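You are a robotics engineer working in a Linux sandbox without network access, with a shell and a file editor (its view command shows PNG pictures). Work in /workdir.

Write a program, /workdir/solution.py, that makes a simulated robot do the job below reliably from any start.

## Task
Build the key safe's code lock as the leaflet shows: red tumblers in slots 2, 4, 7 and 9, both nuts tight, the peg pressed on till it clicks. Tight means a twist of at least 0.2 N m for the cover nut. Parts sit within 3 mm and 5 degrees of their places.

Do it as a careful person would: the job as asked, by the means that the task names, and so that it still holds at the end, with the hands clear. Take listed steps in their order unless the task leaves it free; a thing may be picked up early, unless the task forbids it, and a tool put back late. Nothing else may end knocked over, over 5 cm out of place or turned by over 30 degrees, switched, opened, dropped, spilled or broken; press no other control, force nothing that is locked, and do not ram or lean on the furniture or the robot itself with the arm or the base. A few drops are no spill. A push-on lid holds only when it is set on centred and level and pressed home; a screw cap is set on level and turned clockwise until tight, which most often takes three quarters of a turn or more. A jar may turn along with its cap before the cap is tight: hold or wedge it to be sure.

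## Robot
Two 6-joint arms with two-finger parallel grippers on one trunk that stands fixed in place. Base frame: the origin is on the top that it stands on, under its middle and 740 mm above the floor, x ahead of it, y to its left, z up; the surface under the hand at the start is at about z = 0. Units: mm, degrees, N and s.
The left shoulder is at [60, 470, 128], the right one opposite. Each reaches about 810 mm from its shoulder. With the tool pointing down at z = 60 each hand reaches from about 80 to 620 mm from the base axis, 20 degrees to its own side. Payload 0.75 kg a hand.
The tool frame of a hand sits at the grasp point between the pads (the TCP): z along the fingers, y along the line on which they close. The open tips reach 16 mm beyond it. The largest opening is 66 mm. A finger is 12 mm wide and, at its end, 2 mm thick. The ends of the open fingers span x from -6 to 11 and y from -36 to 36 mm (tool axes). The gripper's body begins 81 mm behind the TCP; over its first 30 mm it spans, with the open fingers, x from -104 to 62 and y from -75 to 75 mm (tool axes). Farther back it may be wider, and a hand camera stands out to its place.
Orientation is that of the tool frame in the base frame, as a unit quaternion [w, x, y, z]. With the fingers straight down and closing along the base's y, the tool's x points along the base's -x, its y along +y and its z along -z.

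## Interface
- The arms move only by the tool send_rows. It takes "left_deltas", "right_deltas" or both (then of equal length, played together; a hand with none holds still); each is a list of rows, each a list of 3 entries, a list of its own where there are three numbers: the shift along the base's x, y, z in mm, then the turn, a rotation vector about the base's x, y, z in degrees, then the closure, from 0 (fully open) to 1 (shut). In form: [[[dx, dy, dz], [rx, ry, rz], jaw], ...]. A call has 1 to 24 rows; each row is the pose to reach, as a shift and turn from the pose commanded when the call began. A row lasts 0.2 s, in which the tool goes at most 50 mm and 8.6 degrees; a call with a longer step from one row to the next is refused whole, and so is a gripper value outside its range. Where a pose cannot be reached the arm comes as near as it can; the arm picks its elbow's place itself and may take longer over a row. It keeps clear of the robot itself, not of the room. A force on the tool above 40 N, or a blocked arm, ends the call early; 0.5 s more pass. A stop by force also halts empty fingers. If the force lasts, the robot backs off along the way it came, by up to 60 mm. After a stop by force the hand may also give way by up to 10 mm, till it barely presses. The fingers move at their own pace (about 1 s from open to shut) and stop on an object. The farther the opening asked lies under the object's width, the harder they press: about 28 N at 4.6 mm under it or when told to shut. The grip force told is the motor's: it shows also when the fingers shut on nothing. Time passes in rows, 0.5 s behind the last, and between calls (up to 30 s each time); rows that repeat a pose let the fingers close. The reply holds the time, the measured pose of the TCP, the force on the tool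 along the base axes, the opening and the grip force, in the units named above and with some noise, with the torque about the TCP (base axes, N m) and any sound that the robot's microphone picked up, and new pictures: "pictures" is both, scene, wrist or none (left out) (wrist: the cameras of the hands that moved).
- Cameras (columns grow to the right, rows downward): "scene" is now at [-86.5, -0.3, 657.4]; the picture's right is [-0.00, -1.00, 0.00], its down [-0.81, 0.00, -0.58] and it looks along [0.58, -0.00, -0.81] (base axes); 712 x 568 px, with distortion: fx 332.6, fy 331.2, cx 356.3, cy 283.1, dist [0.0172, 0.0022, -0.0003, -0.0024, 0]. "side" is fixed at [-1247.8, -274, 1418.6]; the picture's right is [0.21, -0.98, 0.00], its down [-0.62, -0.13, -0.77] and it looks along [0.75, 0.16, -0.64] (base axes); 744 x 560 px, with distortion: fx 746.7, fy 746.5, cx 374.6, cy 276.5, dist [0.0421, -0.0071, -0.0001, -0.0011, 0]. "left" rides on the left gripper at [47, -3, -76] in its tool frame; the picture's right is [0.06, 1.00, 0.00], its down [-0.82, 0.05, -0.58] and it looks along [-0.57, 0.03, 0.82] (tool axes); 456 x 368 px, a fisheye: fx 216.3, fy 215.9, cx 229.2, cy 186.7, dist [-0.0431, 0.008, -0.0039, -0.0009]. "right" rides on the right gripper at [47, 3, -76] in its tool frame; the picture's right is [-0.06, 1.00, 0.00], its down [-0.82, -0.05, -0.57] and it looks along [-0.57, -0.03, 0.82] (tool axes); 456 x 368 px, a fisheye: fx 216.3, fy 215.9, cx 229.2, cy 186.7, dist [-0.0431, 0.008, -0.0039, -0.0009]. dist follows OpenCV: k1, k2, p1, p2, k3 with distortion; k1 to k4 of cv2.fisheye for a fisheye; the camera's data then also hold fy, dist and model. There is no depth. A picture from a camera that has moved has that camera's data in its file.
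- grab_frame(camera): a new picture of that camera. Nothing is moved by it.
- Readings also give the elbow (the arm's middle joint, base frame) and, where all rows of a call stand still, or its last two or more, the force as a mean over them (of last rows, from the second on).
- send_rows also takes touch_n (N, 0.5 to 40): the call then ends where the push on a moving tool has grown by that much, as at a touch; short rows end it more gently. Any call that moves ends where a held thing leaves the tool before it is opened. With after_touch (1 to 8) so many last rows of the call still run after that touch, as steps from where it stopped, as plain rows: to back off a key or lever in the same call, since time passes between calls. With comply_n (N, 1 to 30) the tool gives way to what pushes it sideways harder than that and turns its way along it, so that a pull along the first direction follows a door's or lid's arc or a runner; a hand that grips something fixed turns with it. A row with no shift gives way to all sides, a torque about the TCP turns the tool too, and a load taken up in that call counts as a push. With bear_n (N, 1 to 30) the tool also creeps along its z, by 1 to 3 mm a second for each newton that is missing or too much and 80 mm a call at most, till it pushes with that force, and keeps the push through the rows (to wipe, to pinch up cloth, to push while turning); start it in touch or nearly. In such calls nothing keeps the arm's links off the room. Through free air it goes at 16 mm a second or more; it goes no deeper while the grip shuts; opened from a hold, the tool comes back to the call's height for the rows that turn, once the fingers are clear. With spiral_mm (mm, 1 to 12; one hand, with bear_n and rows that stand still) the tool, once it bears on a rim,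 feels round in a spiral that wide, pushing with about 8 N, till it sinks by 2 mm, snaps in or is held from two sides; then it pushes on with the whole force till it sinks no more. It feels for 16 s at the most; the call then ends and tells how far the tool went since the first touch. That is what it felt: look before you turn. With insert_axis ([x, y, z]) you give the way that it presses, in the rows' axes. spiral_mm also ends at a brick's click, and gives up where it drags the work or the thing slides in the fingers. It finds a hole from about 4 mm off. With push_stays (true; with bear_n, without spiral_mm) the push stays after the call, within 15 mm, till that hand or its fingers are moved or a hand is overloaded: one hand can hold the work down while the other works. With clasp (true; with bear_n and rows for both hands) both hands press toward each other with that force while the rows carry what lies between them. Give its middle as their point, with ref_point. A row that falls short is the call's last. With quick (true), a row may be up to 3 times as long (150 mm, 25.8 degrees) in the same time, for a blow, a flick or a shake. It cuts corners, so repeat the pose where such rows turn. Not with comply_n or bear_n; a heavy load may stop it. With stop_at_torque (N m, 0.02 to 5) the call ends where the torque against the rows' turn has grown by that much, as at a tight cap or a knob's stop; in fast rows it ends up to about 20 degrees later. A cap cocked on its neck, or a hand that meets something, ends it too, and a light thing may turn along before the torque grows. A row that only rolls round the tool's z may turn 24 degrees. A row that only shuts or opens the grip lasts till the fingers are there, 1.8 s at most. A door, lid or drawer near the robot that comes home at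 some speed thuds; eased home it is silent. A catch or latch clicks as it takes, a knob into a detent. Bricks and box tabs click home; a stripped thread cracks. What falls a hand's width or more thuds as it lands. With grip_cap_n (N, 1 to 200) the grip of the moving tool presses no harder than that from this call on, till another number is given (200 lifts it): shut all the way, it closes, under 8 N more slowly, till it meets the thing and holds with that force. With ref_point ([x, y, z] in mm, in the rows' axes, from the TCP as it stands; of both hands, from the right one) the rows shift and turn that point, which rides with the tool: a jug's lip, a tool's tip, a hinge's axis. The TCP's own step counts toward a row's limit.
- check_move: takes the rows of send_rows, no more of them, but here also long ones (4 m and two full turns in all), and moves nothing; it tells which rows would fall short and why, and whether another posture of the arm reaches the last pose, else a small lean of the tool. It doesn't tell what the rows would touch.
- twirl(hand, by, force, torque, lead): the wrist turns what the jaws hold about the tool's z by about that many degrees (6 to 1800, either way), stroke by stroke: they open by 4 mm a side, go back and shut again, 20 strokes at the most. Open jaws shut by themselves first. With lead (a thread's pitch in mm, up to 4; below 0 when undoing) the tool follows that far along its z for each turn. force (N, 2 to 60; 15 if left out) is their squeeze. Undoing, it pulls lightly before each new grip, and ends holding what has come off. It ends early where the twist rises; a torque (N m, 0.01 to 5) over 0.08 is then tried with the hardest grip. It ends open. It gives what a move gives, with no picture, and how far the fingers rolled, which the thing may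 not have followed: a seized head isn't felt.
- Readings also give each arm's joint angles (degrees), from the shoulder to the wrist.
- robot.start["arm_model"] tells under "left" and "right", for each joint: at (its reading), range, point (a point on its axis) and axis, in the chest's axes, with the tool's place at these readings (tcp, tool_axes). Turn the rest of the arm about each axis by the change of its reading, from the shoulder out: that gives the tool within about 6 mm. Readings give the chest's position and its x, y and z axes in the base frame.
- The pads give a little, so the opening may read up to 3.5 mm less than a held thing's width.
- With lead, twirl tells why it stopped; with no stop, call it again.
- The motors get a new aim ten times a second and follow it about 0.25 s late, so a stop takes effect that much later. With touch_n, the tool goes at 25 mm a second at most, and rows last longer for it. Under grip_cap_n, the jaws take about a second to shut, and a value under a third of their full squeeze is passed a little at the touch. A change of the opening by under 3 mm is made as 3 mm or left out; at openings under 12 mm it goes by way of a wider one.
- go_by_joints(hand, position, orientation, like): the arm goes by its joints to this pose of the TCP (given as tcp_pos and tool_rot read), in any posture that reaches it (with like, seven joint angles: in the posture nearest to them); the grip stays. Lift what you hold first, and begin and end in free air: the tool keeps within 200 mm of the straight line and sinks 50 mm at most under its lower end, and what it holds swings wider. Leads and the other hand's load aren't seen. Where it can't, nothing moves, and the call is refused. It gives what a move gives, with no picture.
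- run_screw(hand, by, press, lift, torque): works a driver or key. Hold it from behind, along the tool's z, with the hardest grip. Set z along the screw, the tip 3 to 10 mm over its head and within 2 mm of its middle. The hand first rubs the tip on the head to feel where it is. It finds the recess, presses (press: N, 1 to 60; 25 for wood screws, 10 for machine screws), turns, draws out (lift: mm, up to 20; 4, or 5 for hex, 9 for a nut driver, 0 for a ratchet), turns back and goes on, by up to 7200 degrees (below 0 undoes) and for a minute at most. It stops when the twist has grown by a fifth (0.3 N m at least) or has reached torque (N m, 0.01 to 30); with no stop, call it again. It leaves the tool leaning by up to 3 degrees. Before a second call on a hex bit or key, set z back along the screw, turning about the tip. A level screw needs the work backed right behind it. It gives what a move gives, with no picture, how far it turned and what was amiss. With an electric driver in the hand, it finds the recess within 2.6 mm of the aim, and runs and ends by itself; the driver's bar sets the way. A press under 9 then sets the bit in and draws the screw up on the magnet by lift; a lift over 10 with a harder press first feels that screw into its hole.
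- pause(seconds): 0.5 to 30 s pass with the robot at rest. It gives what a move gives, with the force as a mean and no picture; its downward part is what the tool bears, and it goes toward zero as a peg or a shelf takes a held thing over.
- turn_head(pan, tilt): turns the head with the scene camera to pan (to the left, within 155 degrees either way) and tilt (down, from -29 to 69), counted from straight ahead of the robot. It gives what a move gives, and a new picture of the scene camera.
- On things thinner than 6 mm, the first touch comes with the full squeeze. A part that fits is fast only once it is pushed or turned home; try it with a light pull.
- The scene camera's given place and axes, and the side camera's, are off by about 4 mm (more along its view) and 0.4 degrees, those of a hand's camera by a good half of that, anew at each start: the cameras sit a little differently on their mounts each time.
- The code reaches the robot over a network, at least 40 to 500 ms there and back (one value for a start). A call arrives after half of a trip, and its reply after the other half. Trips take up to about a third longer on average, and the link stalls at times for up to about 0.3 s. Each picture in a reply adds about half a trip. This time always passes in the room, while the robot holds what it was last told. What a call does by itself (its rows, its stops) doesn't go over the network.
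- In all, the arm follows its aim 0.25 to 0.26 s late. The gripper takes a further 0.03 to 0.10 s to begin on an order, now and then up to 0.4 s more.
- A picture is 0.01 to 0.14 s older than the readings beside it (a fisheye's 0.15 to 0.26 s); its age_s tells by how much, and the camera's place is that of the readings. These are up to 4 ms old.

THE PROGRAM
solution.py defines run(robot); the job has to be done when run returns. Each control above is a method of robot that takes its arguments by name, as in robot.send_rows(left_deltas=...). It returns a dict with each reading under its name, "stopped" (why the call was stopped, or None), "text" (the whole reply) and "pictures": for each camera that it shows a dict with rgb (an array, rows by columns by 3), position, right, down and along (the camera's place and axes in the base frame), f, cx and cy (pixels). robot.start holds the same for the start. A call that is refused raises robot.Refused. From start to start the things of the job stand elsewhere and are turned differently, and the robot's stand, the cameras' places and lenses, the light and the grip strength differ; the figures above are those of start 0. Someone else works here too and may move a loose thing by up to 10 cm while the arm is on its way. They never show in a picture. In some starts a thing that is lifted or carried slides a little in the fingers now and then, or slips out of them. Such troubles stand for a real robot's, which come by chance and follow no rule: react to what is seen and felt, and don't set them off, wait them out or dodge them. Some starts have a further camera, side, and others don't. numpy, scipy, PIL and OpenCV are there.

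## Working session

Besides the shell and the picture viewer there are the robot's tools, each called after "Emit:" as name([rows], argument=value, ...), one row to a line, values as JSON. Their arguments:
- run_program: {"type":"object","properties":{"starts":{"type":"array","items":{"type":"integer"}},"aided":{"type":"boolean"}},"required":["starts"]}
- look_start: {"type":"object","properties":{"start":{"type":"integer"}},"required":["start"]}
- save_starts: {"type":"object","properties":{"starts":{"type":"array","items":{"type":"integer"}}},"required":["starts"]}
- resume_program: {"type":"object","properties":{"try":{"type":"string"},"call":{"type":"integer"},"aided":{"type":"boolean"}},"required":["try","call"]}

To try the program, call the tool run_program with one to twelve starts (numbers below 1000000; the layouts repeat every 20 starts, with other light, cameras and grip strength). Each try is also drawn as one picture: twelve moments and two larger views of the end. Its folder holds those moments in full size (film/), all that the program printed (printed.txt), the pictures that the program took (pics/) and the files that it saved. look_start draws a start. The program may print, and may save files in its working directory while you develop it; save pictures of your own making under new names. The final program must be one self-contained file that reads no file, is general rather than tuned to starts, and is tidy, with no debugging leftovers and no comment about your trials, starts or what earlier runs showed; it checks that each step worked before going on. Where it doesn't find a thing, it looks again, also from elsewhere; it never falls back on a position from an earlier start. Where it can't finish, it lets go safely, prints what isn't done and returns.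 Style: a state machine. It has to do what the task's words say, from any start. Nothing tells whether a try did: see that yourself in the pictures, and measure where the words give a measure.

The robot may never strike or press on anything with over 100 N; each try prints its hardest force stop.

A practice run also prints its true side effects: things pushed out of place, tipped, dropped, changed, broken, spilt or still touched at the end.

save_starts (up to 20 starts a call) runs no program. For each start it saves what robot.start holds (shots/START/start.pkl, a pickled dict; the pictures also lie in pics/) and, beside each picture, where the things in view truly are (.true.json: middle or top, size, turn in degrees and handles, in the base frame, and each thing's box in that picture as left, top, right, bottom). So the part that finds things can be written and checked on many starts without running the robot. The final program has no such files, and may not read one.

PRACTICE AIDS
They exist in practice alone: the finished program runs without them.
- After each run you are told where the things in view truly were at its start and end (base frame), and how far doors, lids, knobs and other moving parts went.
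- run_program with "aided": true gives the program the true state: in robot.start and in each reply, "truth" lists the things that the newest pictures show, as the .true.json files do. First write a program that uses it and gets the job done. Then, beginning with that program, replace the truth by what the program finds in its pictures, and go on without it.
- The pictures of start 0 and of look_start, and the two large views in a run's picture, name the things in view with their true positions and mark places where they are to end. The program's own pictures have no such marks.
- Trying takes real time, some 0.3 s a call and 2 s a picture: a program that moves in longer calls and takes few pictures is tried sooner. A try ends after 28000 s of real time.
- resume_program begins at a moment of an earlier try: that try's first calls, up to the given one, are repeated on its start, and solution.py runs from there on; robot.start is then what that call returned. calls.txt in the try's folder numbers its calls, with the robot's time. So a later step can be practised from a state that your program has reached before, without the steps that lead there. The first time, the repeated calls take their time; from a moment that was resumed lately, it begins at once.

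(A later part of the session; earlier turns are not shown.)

```bash
cd /workdir && ls && wc -l src/* && cat build.sh && cat src/70_job*
```

```text
build.sh
data
dev
mont.py
old
pics
runs
shots
solution.py
src
start0
tmp
   99 src/10_geometry.py
   80 src/20_view.py
  192 src/30_board.py
  362 src/40_parts.py
  281 src/50_arm.py
  242 src/60_plan.py
  573 src/70_job.py
 1829 total
#!/bin/bash
# usage: build.sh [final | RESUME-tuple]
cd /workdir
python - "$@" <<'PY'
import glob,sys
s='\n\n\n'.join(open(f).read().strip('\n') for f in sorted(glob.glob('src/*.py')))+'\n'
a=sys.argv[1:]
if a[:1]!=['final']:
    s+='\n'+open('dev/rec.py').read()+open('dev/hook.py').read()
    if a: s=s.replace('RESUME=None','RESUME='+a[0])
open('solution.py','w').write(s);compile(s,'s','exec')
PY


# ---------------------------------------------------------------- the job

@dataclass(eq=False)
class Step:
    """One part to build in. seat is where it comes to rest by its weight, in the case's frame.

    It meets the rim at entry above that, is let go at release, and is then screwed or pressed on by home.
    firmness is how far the arm may lag behind its aim when it first feels for the seat.
    """
    name: str
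    kind: Kind
    seat: np.ndarray
    entry: float = 13.0
    release: float = 3.0
    home: float = 0.0
    firmness: float = 2.2
    part: Part = None
    done: bool = False
    attempts: int = 0


def leaflet_steps():
    digits = sorted(SLOTS, key=lambda digit: digit not in CODE)
    return [Step("slide", SLIDE, shift(*CHANNEL, 36) @ turn(Z, 90)),
            Step("spring", SPRING, shift(*POCKET, 37), release=7),
            *(Step(f"tumbler {digit}", RED if digit in CODE else BLUE, shift(*SLOTS[digit], 38), firmness=4.5)
              for digit in digits),
            Step("cover", COVER, shift(0, 0, 67), 18, 0.5),
            Step("left nut", NUT, shift(*STUDS[0], 70), 8.5, 0, 6),
            Step("right nut", NUT, shift(*STUDS[1], 70), 8.5, 0, 6),
            Step("peg", PEG, shift(0, 0, 88), 5, 0, 2, 3.8)]


State = Enum("State", "WAKE CALIBRATE SURVEY CHOOSE SEARCH INSPECT PLAN PICK SEAT SET_DOWN CHECK SCREW TIGHTEN "
                      "PRESS RECOVER FINISH END")

ATTEMPT_LIMITS = {State.CHOOSE: 60, State.PLAN: 60, State.RECOVER: 66}
HEAD_TURNS = ((0, 55), (25, 50), (-25, 50), (0, 35), (0, 68))
SEARCH_POINTS = grid((-150, -20, 110, 210), np.linspace(-390, 390, 7), [15])
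STILL = np.diag([2, 2, 0.4, 0.7, 0.7, 4])
IN_SEAT = np.diag([0.5, 0.5, 3, 1.5, 1.5, 2])
GRIPPED, SLID = np.diag([0.8, 0.3, 0.5, 0.7, 2.5, 1]), np.diag([3, 0.3, 3, 0.7, 15, 1])
NUT_OPENING, STROKE = 36.0, 150.0
RUN_DOWN_TORQUE, LEAST_TORQUE, TIGHT_TORQUE = 0.1, 0.26, 0.32
PRESS_FORCES, PRESS_LIMIT = range(3, 35, 3), 33.0


def ways_to_slide(tool, part):
    """Unit nudges of a held part: along the tool's axes, and about them at the pads."""
    axes = tool[:3, :3].T
    swing = np.radians(np.cross(axes, part.centre - carry(tool, PAD)))
    return np.block([[axes, np.zeros((3, 3))], [swing, axes]])


class Job:
    """The state machine. Each state is the method of its name, which returns the next state."""

    def __init__(self, robot):
        self.robot, self.bench, self.steps = robot, Bench(), leaflet_steps()
        self.arms, self.base, self.head = [], None, None
        self.part, self.transfer, self.held, self.held_anchor = None, None, None, None
        self.blanks, self.chosen, self.unsearched = [], [], []
        self.leaflet_foot = LEAFLET_FOOT

    def run(self):
        state = State.WAKE
        while state is not State.END:
            try:
                state = getattr(self, state.name.lower())()
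            except (Setback, self.robot.Refused) as trouble:
                print(f"{state.name.lower()}: {trouble}")
                state = State.RECOVER if self.arms and self.step else State.FINISH
            if state in ATTEMPT_LIMITS:
                self.step.attempts += 1
                state = state if self.step.attempts < ATTEMPT_LIMITS[state] else State.FINISH

    @property
    def step(self):
        return next((step for step in self.steps if not step.done), None)

    # ------------------------------------------------------------ moving and looking

    def obstacles(self, *but):
        return self.bench.boxes(*but) + furniture(self.base, self.leaflet_foot)

    def loose_parts(self):
        return [part for part in self.bench.parts if not part.seated]

    def seat_pose(self, height=0.0):
        return shift(0, 0, height) @ self.bench.case @ self.step.seat

    def on_table(self, points):
        """Which places are in front of the leaflet and clear of the robot's mast and shoulders."""
        x, y, _ = carry(inv(self.base), points).T
        return ((points[:, 0] < 237) & (np.abs(points[:, 1]) < 480) & (x > 30)
                & (np.hypot(x, y) > 55) & (np.hypot(x - 60, np.abs(y) - 470) > 115))

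    def on_case(self, part):
        return (np.abs(carry(inv(self.bench.case), part.centre)[0, :2]) < CASE_BOXES[0].half[:2]).all()

    def arms_by_distance(self, point):
        return sorted(self.arms, key=lambda arm: norm(carry(self.base, arm.shoulder) - point))

    def park(self, arm):
        if np.abs(arm.q - arm.parking).max() > 4:
            arm.set_opening(FULL_OPENING)
            arm.move(route(arm, arm.parking, self.obstacles()))

    def travel(self, arm, q):
        """Takes the empty hand to that posture, with the other one out of the way, and looks."""
        self.park(self.arms[arm is self.arms[0]])
        arm.move(route(arm, q, self.obstacles()), picture=True)
        return arm.look(self.bench)

    def retreat(self, arm, picture=False):
        height = max(BACK_OFF, 75 - carry(arm.tool(), TIP)[0, 2])
        arm.move(arm.line(backed_off(arm.tool(), height)), picture)

    def views_of(self, point, distance, earlier=()):
        """Two close views of the point from different sides; none where no hand gets there."""
        for arm, further in itertools.product(self.arms_by_distance(point), (0, 40)):
            views = []
            while len(views) < 2:
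                q = viewpoint(arm, point, distance + further, self.obstacles(), [*earlier, *views])
                if q is None:
                    break
                arm.set_opening(FULL_OPENING)
                views.append(self.travel(arm, q))
            if views:
                return views
        return []

    def forget_tries(self):
        for arm in self.arms:
            arm.tried = []

    def missing_kinds(self):
        return [kind for kind in KINDS if any(step.kind is kind and not step.part for step in self.steps)]

    def find_anew(self, views, point, radius):
        """Replaces what is known of the loose parts around the point by what the views show."""
        def within(points):
            shown = np.any([sample(view.clear, view.project(points)) for view in views], 0)
            return shown & (norm((points - point)[:, :2], axis=1) < radius) & self.on_table(points)

        kinds = [kind for kind in self.missing_kinds() if kind is not COVER or self.step.kind is COVER]
        kept = [part for part in self.bench.parts
                if part.seated or part.kind not in kinds or not within(part.centre[None])[0]]
        self.bench.parts = list(kept)
        if self.step.kind is SPRING:
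            pose, score = find_coils(self.bench, views, point, radius)
            if score > COILS_SEEN and self.on_table(pose[None, :3, 3]):
                self.bench.parts.append(Part(SPRING, pose, 1.0, exact=True))
                kinds.remove(SPRING)
        find_parts(self.bench, views, within, kinds)
        return self.bench.parts[len(kept):]

    # ------------------------------------------------------------ finding the next part

    def wake(self):
        """Finds the board and the hands' true poses."""
        view = View(self.robot.start["pictures"]["scene"])
        self.base = self.bench.find_base(view)
        for pan, tilt in HEAD_TURNS:
            if self.base is None:
                view = View(self.robot.turn_head(pan=pan, tilt=tilt)["pictures"]["scene"])
                self.base = self.bench.find_base(view)
        if self.base is None:
            print("the work board is not in sight")
            return State.FINISH
        self.head = view.pose
        self.arms = [Arm(self.robot, side, self.base) for side in ("left", "right")]
        for arm in self.arms:
            arm.look(self.bench)
        return State.CALIBRATE

    def calibrate(self):
        """Each hand looks at the lock case from two sides, which fixes the case and the errors of its arm."""
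        self.bench.doubt_case(1)
        for arm in self.arms:
            self.views_of(carry(self.bench.case, (0, 40 * arm.sign, CASE_TOP))[0], 110)
        return State.SURVEY

    def survey(self):
        """With the arms aside, the head camera shows roughly where the loose parts are."""
        if not self.step:
            return State.FINISH
        for arm in self.arms:
            self.park(arm)
        view = View(self.robot.grab_frame(camera="scene")["pictures"]["scene"])
        view.pose = self.head
        self.bench.parts = [part for part in self.bench.parts if part.exact]
        find_parts(self.bench, [add_cues(view)], self.on_table, self.missing_kinds())
        kept = []
        for part in sorted(self.bench.parts, key=lambda part: (not part.exact, -part.score)):
            blank = any(other.kind.colour == part.kind.colour and norm(other.centre - part.centre) < 20
                        for other in self.blanks)
            surplus = part.kind in (SPRING, COVER) and any(other.kind is part.kind for other in kept)
            if part.exact or not (blank or surplus):
                kept.append(part)
        self.bench.parts = kept
        return State.CHOOSE

    def choose(self):
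        """Takes up the leaflet's next step. A stray part on the lock case comes first."""
        step = self.step
        if step.part:
            return State.CHECK

        def effort(part):
            tries = sum(norm(point - part.centre) < 15 for point in self.chosen)
            return (2 * tries + 3 * (part.kind is not step.kind) + (tilt_of(part.pose) > 20) - 20 * self.on_case(part)
                    + norm(part.centre - self.seat_pose()[:3, 3]) / 200)

        candidates = [part for part in self.loose_parts() if part.kind is step.kind or self.on_case(part)
                      or part.kind.colour == step.kind.colour and not part.exact]
        if not candidates:
            return State.SEARCH
        self.part = min(candidates, key=effort)
        self.chosen.append(self.part.centre)
        return State.INSPECT

    def search(self):
        """Goes over the table with the hand cameras, outward from where the last part was seen."""
        last = self.part.centre if self.part else np.zeros(3)
        if not self.unsearched:
            self.blanks, self.unsearched = [], list(SEARCH_POINTS[self.on_table(SEARCH_POINTS)])
        self.unsearched.sort(key=lambda point: -norm(point - last))
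        while self.unsearched:
            point = self.unsearched.pop()
            views = self.views_of(point, 110)
            if views and any(part.kind is self.step.kind for part in self.find_anew(views, point, 100)):
                return State.CHOOSE
        self.step.attempts += ATTEMPT_LIMITS[State.CHOOSE] // 3
        return State.SURVEY

    def inspect(self):
        """Measures the chosen part and its neighbours from close by."""
        rough, earlier = self.part, []
        size = max(rough.kind.half.max(), 25)
        for _ in range(2):
            views = self.views_of(rough.centre, 50 + 0.6 * size, earlier)
            earlier += views
            found = self.find_anew(views, rough.centre, 55 + 0.8 * size) if views else []
            found = [part for part in found if part.kind.colour == rough.kind.colour]
            self.part = min(found, key=lambda part: norm(part.centre - rough.centre) - 30 * part.score, default=rough)
            if not found or self.part.exact:
                break
        if not (found and self.part.exact and norm(self.part.centre - rough.centre) < 1.5 * size):
            self.blanks.append(rough)
            rough.exact = False
            return State.SURVEY
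        return State.PLAN if self.part.kind is self.step.kind or self.on_case(self.part) else State.CHOOSE

    def plan(self):
        """Finds a grasp for the part, or for a neighbour that is in the way."""
        part = self.part
        touch = carry(part.pose, part.kind.corners) @ (1, 0, -np.tan(np.radians(LEAFLET_LEAN)))
        self.leaflet_foot = max(self.leaflet_foot, touch.max())
        near = [other for other in self.loose_parts() if other.exact and 0 < norm(other.centre - part.centre) < 60]
        for margin, other in itertools.product((2.5, 1, -0.5), [part, *near]):
            seat = self.seat_pose(self.step.release) if other.kind is self.step.kind else None
            self.transfer = plan_transfer(self.arms, other, seat, self.obstacles(other), margin)
            if self.transfer:
                self.part = other
                return State.PICK
        self.forget_tries()
        raise Setback(f"no room to take the {part.kind.name}")

    # ------------------------------------------------------------ carrying it

    def follow_part(self, view):
        part = self.part
        if part.kind is SPRING and tilt_of(part.pose) > 45:
            pose, score = find_coils(self.bench, [view], part.centre, 8)
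            pose = pose if pose[:3, 2] @ part.pose[:3, 2] > 0 else pose @ INVERTED
        else:
            pose, score = refine([view], part.kind, part.pose, self.bench.boxes(part), STILL, (7, 4, 2, 2))
        if score < 0.3:
            raise Setback(f"the {part.kind.name} is not where it was")
        if part.kind.round:
            pose = pose @ turn(Z, -untwist(inv(part.pose) @ pose)[5])
        part.pose = pose

    def is_holding(self):
        return -4 < self.transfer.arm.opening - self.transfer.width < 2

    def watch_load(self):
        """Looks at the part in the fingers, where it may have slid or turned."""
        arm, part = self.transfer.arm, self.part
        part.pose = arm.tool() @ self.held
        if not self.is_holding():
            raise Setback(f"the {part.kind.name} has slipped")
        view, tool, boxes = arm.look(self.bench), arm.tool(), self.bench.boxes(part)
        part.pose = tool @ self.held
        if part.kind is SPRING:  # too like the steel case to be told from it
            return
        ways = ways_to_slide(tool, part)
        part.pose, score = refine([view], part.kind, tool @ self.held_anchor, boxes, GRIPPED @ ways)
        slid, slid_score = refine([view], part.kind, part.pose, boxes, SLID @ ways, (14, 9, 5, 3, 2, 2))
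        if slid_score > max(score + 0.15, 0.72):
            part.pose, self.held_anchor = slid, inv(tool) @ slid
        self.held = inv(tool) @ part.pose

    def bring(self, pose):
        """Carries the part through free air to that pose."""
        arm = self.transfer.arm
        q = arm.joints(pose @ inv(self.held))
        if not np.isfinite(strain(0.97 * q)):
            raise Setback("the place is out of reach")
        arm.move(route(arm, q, self.obstacles(self.part), carry(self.held, self.part.kind.corners)), picture=True)
        self.watch_load()

    def ease(self, pose):
        arm = self.transfer.arm
        arm.move(arm.line(pose @ inv(self.held)), picture=True)
        self.watch_load()

    def lower(self, pose, first, last, firmness):
        """Lowers the part toward the last height above the pose, till it lags by more than firmness.

        Gives the height that it has come to.
        """
        arm = self.transfer.arm
        for aim in np.arange(first, last - firmness - 3, -3):
            arm.drive(arm.joints(shift(0, 0, aim) @ pose @ inv(self.held)))
            height = (arm.tool() @ self.held)[2, 3] - pose[2, 3]
            if height < last + 1.5 or height > aim + firmness:
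                break
        return height

    def let_go(self):
        self.transfer.arm.grip(self.transfer.width + 8)
        self.part.pose, self.held = self.transfer.arm.tool() @ self.held, None
        self.retreat(self.transfer.arm)

    def close_in(self, arm, part, grasp, follow):
        """Lowers the open fingers round the part, anew till they stand right. follow() finds it in each view."""
        misses = [np.zeros(3)]
        for attempt in range(6):
            aim = shift(*-np.mean(misses, 0)) @ part.pose @ grasp
            if attempt:
                arm.move(arm.line(backed_off(aim, 7)))
            arm.move(arm.line(aim, 8), picture=True)
            misses.append(gap(aim, arm.tool())[:3].clip(-3, 3))
            follow(arm.look(self.bench))
            if norm(gap(inv(grasp), inv(arm.tool()) @ part.pose)[:3]) < 1.8 + 0.4 * attempt:
                return
        raise Setback(f"the fingers do not get round the {part.kind.name}")

    def pick(self):
        """Grips the part, looking at it on the way down, and lifts it."""
        transfer, arm, part = self.transfer, self.transfer.arm, self.part
        part.exact, planned = False, inv(transfer.grasp)
        arm.tried.append(part.pose @ transfer.grasp)
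        arm.set_opening(transfer.opening)
        self.follow_part(self.travel(arm, arm.joints(backed_off(part.pose @ transfer.grasp))))
        self.close_in(arm, part, transfer.grasp, self.follow_part)
        arm.grip(0)
        self.held = self.held_anchor = nudge(planned, gap(planned, inv(arm.tool()) @ part.pose) * (1, 0, 1, 0, 1, 0))
        if not self.is_holding():
            self.let_go()
            self.blanks.append(part)
            raise Setback(f"the grip missed the {part.kind.name}")
        arm.move(arm.line(backed_off(arm.tool())), picture=True)
        self.watch_load()
        return State.SEAT if transfer.to_seat else State.SET_DOWN

    def seat(self):
        """Feels the part into its seat with light pecks, round the place where the camera sees the seat."""
        step, arm = self.step, self.transfer.arm
        facing = min(step.kind.symmetries, key=lambda pose: norm(gap(self.seat_pose() @ pose, self.transfer.goal)))
        self.bring(self.seat_pose(step.entry + 22) @ facing)
        arm.tried.append(self.transfer.goal @ self.transfer.grasp)
        self.ease(self.seat_pose(step.entry + 9) @ facing)
        arm.clicked, misses = False, [np.zeros(2)]
        for peck in range(6 if step.kind is SPRING else 12):
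            spiral = 0.45 * np.sqrt(peck) * turn(Z, 137.5 * peck)[:2, 0]
            aim = shift(*spiral - np.mean(misses, 0)) @ self.seat_pose() @ facing
            self.ease(shift(0, 0, step.entry + 3.5) @ aim)
            height = self.lower(aim, step.entry - 3, step.entry - 4.5, min(step.firmness + 0.4 * peck, 4.5))
            misses.append(gap(aim, arm.tool() @ self.held)[:2])
            if height > step.entry - 2.5:
                continue
            if height > step.release + 1.5:
                self.lower(aim, height - 3.5, step.release, 5)
            self.watch_load()
            miss = gap(self.seat_pose(step.release) @ facing, self.part.pose)
            if norm(miss[:2]) < 2.5 and miss[2] < 3.5 and tilt_of(self.part.pose) < 200 / step.kind.half.max():
                self.let_go()
                step.part = self.part
                return State.CHECK
        self.ease(self.seat_pose(step.entry + 22) @ facing)
        raise Setback(f"the {step.name} does not go in")

    def set_down(self):
        """Stands the part on a free piece of the mat, to take it anew."""
        goal = self.transfer.goal
        self.bring(shift(0, 0, 25) @ goal)
        self.ease(shift(0, 0, 5) @ goal)
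        self.lower(goal, 1.5, -2, 1.5)
        self.let_go()
        return State.INSPECT

    def check(self):
        """Looks whether the part sits in its seat."""
        step, part = self.step, self.step.part
        sunk = step.seat[2, 3] - part.centre[2] if part.seated else 0
        part.pose, part.seated, part.exact, self.part = self.seat_pose(-sunk), True, True, part
        views = self.views_of(part.centre, 55 + 0.6 * part.kind.half.max())
        pose, score = refine(views, part.kind, part.pose, self.bench.boxes(part), IN_SEAT, (7, 4, 2, 2))
        miss = gap(self.seat_pose(), pose)
        if score < 0.35 or norm(miss[:2]) > 2.5 + sunk or not -step.home - 5 < miss[2] < 2.5 or tilt_of(pose) > 5:
            print(f"the {step.name} does not sit right")
            part.seated, part.exact, step.part = False, False, None
            self.bench.doubt_case(3)
            return State.INSPECT
        part.pose = self.seat_pose(np.clip(miss[2], -step.home, 0))
        self.chosen, self.unsearched = [], []
        self.forget_tries()
        step.done = not step.home
        return {NUT: State.SCREW, PEG: State.PRESS}.get(step.kind, State.SURVEY)

    # ------------------------------------------------------------ making it fast

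    def round_nut(self, arm, roll, height=0.0, offset=0.0):
        """The posture with the upright fingers beside the nut, which lies that far off the wrist's axis."""
        centre = np.r_[self.seat_pose()[:2, 3], self.step.part.centre[2] + height]
        q = np.r_[arm.joints(shift(*centre) @ DOWN @ shift(0, 0, -PAD[2]))[:5], roll]
        return arm.joints(arm.tool(q) @ shift(-offset))

    def follow_nut(self, view):
        """How far the nut has still to go down."""
        step, nut = self.step, self.step.part
        guess = self.seat_pose(nut.centre[2] - step.seat[2, 3])
        pose, score = refine([view], NUT, guess, self.bench.boxes(nut), np.diag([0.2, 0.2, 2, 1, 1, 1]), (5, 3, 2, 2))
        if score < 0.3:
            raise Setback("the nut is not on its stud")
        sunk = np.clip(step.seat[2, 3] - pose[2, 3], 0, step.home)
        nut.pose = self.seat_pose(-sunk)
        return step.home - sunk

    def grip_nut(self, arm):
        arm.grip(0)
        if not -4 < arm.opening - NUT.pinches[0].width < 2:
            raise Setback("the grip missed the nut")

    def screw(self):
        """Runs the nut down in strokes of the wrist till it bears on the cover."""
        arm = self.arms_by_distance(self.step.part.centre)[0]
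        arm.set_opening(NUT_OPENING)
        self.travel(arm, self.round_nut(arm, -STROKE, 25))
        for _ in range(14):
            arm.move(self.round_nut(arm, -STROKE), picture=True)
            left = self.follow_nut(arm.look(self.bench))
            self.grip_nut(arm)
            arm.push(2)
            free = arm.roll(STROKE, 22 if left > 2 else 8, stop_at_torque=RUN_DOWN_TORQUE)
            arm.grip(NUT_OPENING)
            self.bench.doubt_case(0.1 if free else 1)
            if not free and left < 2:
                self.retreat(arm)
                return State.TIGHTEN
            arm.roll(-STROKE)
        raise Setback("the nut does not run down")

    def twist_nut(self, arm, grasp):
        """One short twist with the nut in the middle of the pads. Gives the torque that the nut has borne."""
        self.close_in(arm, self.step.part, grasp, self.follow_nut)
        angles = arm.q[5] + np.arange(4, 41, 4)
        friction = np.mean([arm.twist_to(angle) for angle in angles[:4]])
        self.grip_nut(arm)
        torque, last = 0, 0
        for angle in angles[4:]:
            now = arm.twist_to(angle) - friction
            torque, last = max(torque, (last + now) / 2), now
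            if torque > TIGHT_TORQUE:
                break
        arm.grip(NUT_OPENING)
        self.bench.doubt_case(1)
        self.retreat(arm)
        return torque

    def tighten(self):
        """Twists the nut on, grip by grip, till the torque is well over what counts as tight."""
        nut, torque = self.step.part, 0
        arm = self.arms_by_distance(nut.centre)[0]
        for roll in (-60, -100, -20, 20):
            self.travel(arm, self.round_nut(arm, roll, 25, PAD[0]))
            grasp = inv(nut.pose) @ arm.tool(self.round_nut(arm, roll, 1, PAD[0]))
            torque = max(torque, self.twist_nut(arm, grasp))
            if torque > TIGHT_TORQUE:
                break
        if torque < LEAST_TORQUE:
            raise Setback("the nut is not tight yet")
        self.step.done = True
        return State.SURVEY

    def press_peg(self, arm, aim, play):
        """Presses there harder and harder, while the fingertips stay within play of the aim. Gives their offset."""
        arm.move(arm.line(shift(0, 0, 4) @ aim, 5), picture=True)
        arm.look(self.bench)
        arm.move(arm.line(shift(0, 0, -1.5) @ aim, 5))
        for newtons in PRESS_FORCES:
            miss = gap(aim @ shift(*TIP), arm.tool() @ shift(*TIP))[:2]
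            if norm(miss) > play or norm(arm.reply[arm.side + "_contact_force"]) > PRESS_LIMIT:
                break
            arm.push(newtons)
            if arm.clicked:
                break
        return miss

    def press(self):
        """Presses on the middle of the peg with the shut fingertips till it clicks."""
        arm, misses = self.transfer.arm, [np.zeros(2)]
        above = self.seat_pose(PEG.half[2] + 14) @ leaning_tools([0]) @ shift(*-TIP)
        q = best_posture(arm, above, 0, 0, self.obstacles(self.step.part), 5)
        if q is None:
            raise Setback("no room to press")
        in_case = inv(self.bench.case) @ shift(0, 0, -14) @ arm.tool(q)
        arm.set_opening(0)
        self.travel(arm, q)
        for play in np.linspace(2.5, 5, 6):
            misses.append(self.press_peg(arm, shift(*-np.mean(misses, 0)) @ self.bench.case @ in_case, play))
            arm.move(arm.line(backed_off(arm.tool(), 14)))
            if arm.clicked:
                self.retreat(arm)
                self.step.done = True
                return State.SURVEY
        raise Setback("the peg has not clicked")

    # ------------------------------------------------------------ setbacks and the end

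    def recover(self):
        """Frees the hands. A part that is still in the fingers is set down on the mat."""
        self.bench.doubt_case(3)
        if self.held is not None:
            arm, part = self.transfer.arm, self.part
            arm.grip(0)
            part.pose = arm.tool() @ self.held
            if arm.opening < 4:
                self.held = None
            else:
                self.retreat(arm)
                self.transfer = plan_set_down(replace(self.transfer, grasp=inv(self.held), width=arm.opening + 1),
                                              self.obstacles(part))
                return State.SET_DOWN
        self.free_hands()
        return State.SURVEY

    def free_hands(self):
        for arm in self.arms:
            if carry(arm.tool(), TIP)[0, 2] < 110:
                if arm.jaw == 1 and arm.opening > 4:
                    arm.grip(arm.opening + 9)
                self.retreat(arm)
            self.park(arm)

    def finish(self):
        """Takes the hands clear and tells what is not done."""
        try:
            self.free_hands()
        except (Setback, self.robot.Refused) as trouble:
            print(f"the hands are not parked: {trouble}")
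        undone = [step.name for step in self.steps if not step.done]
        print("not done: " + ", ".join(undone) if undone else "the lock is built")
        return State.END


def run(robot):
    Job(robot).run()
```

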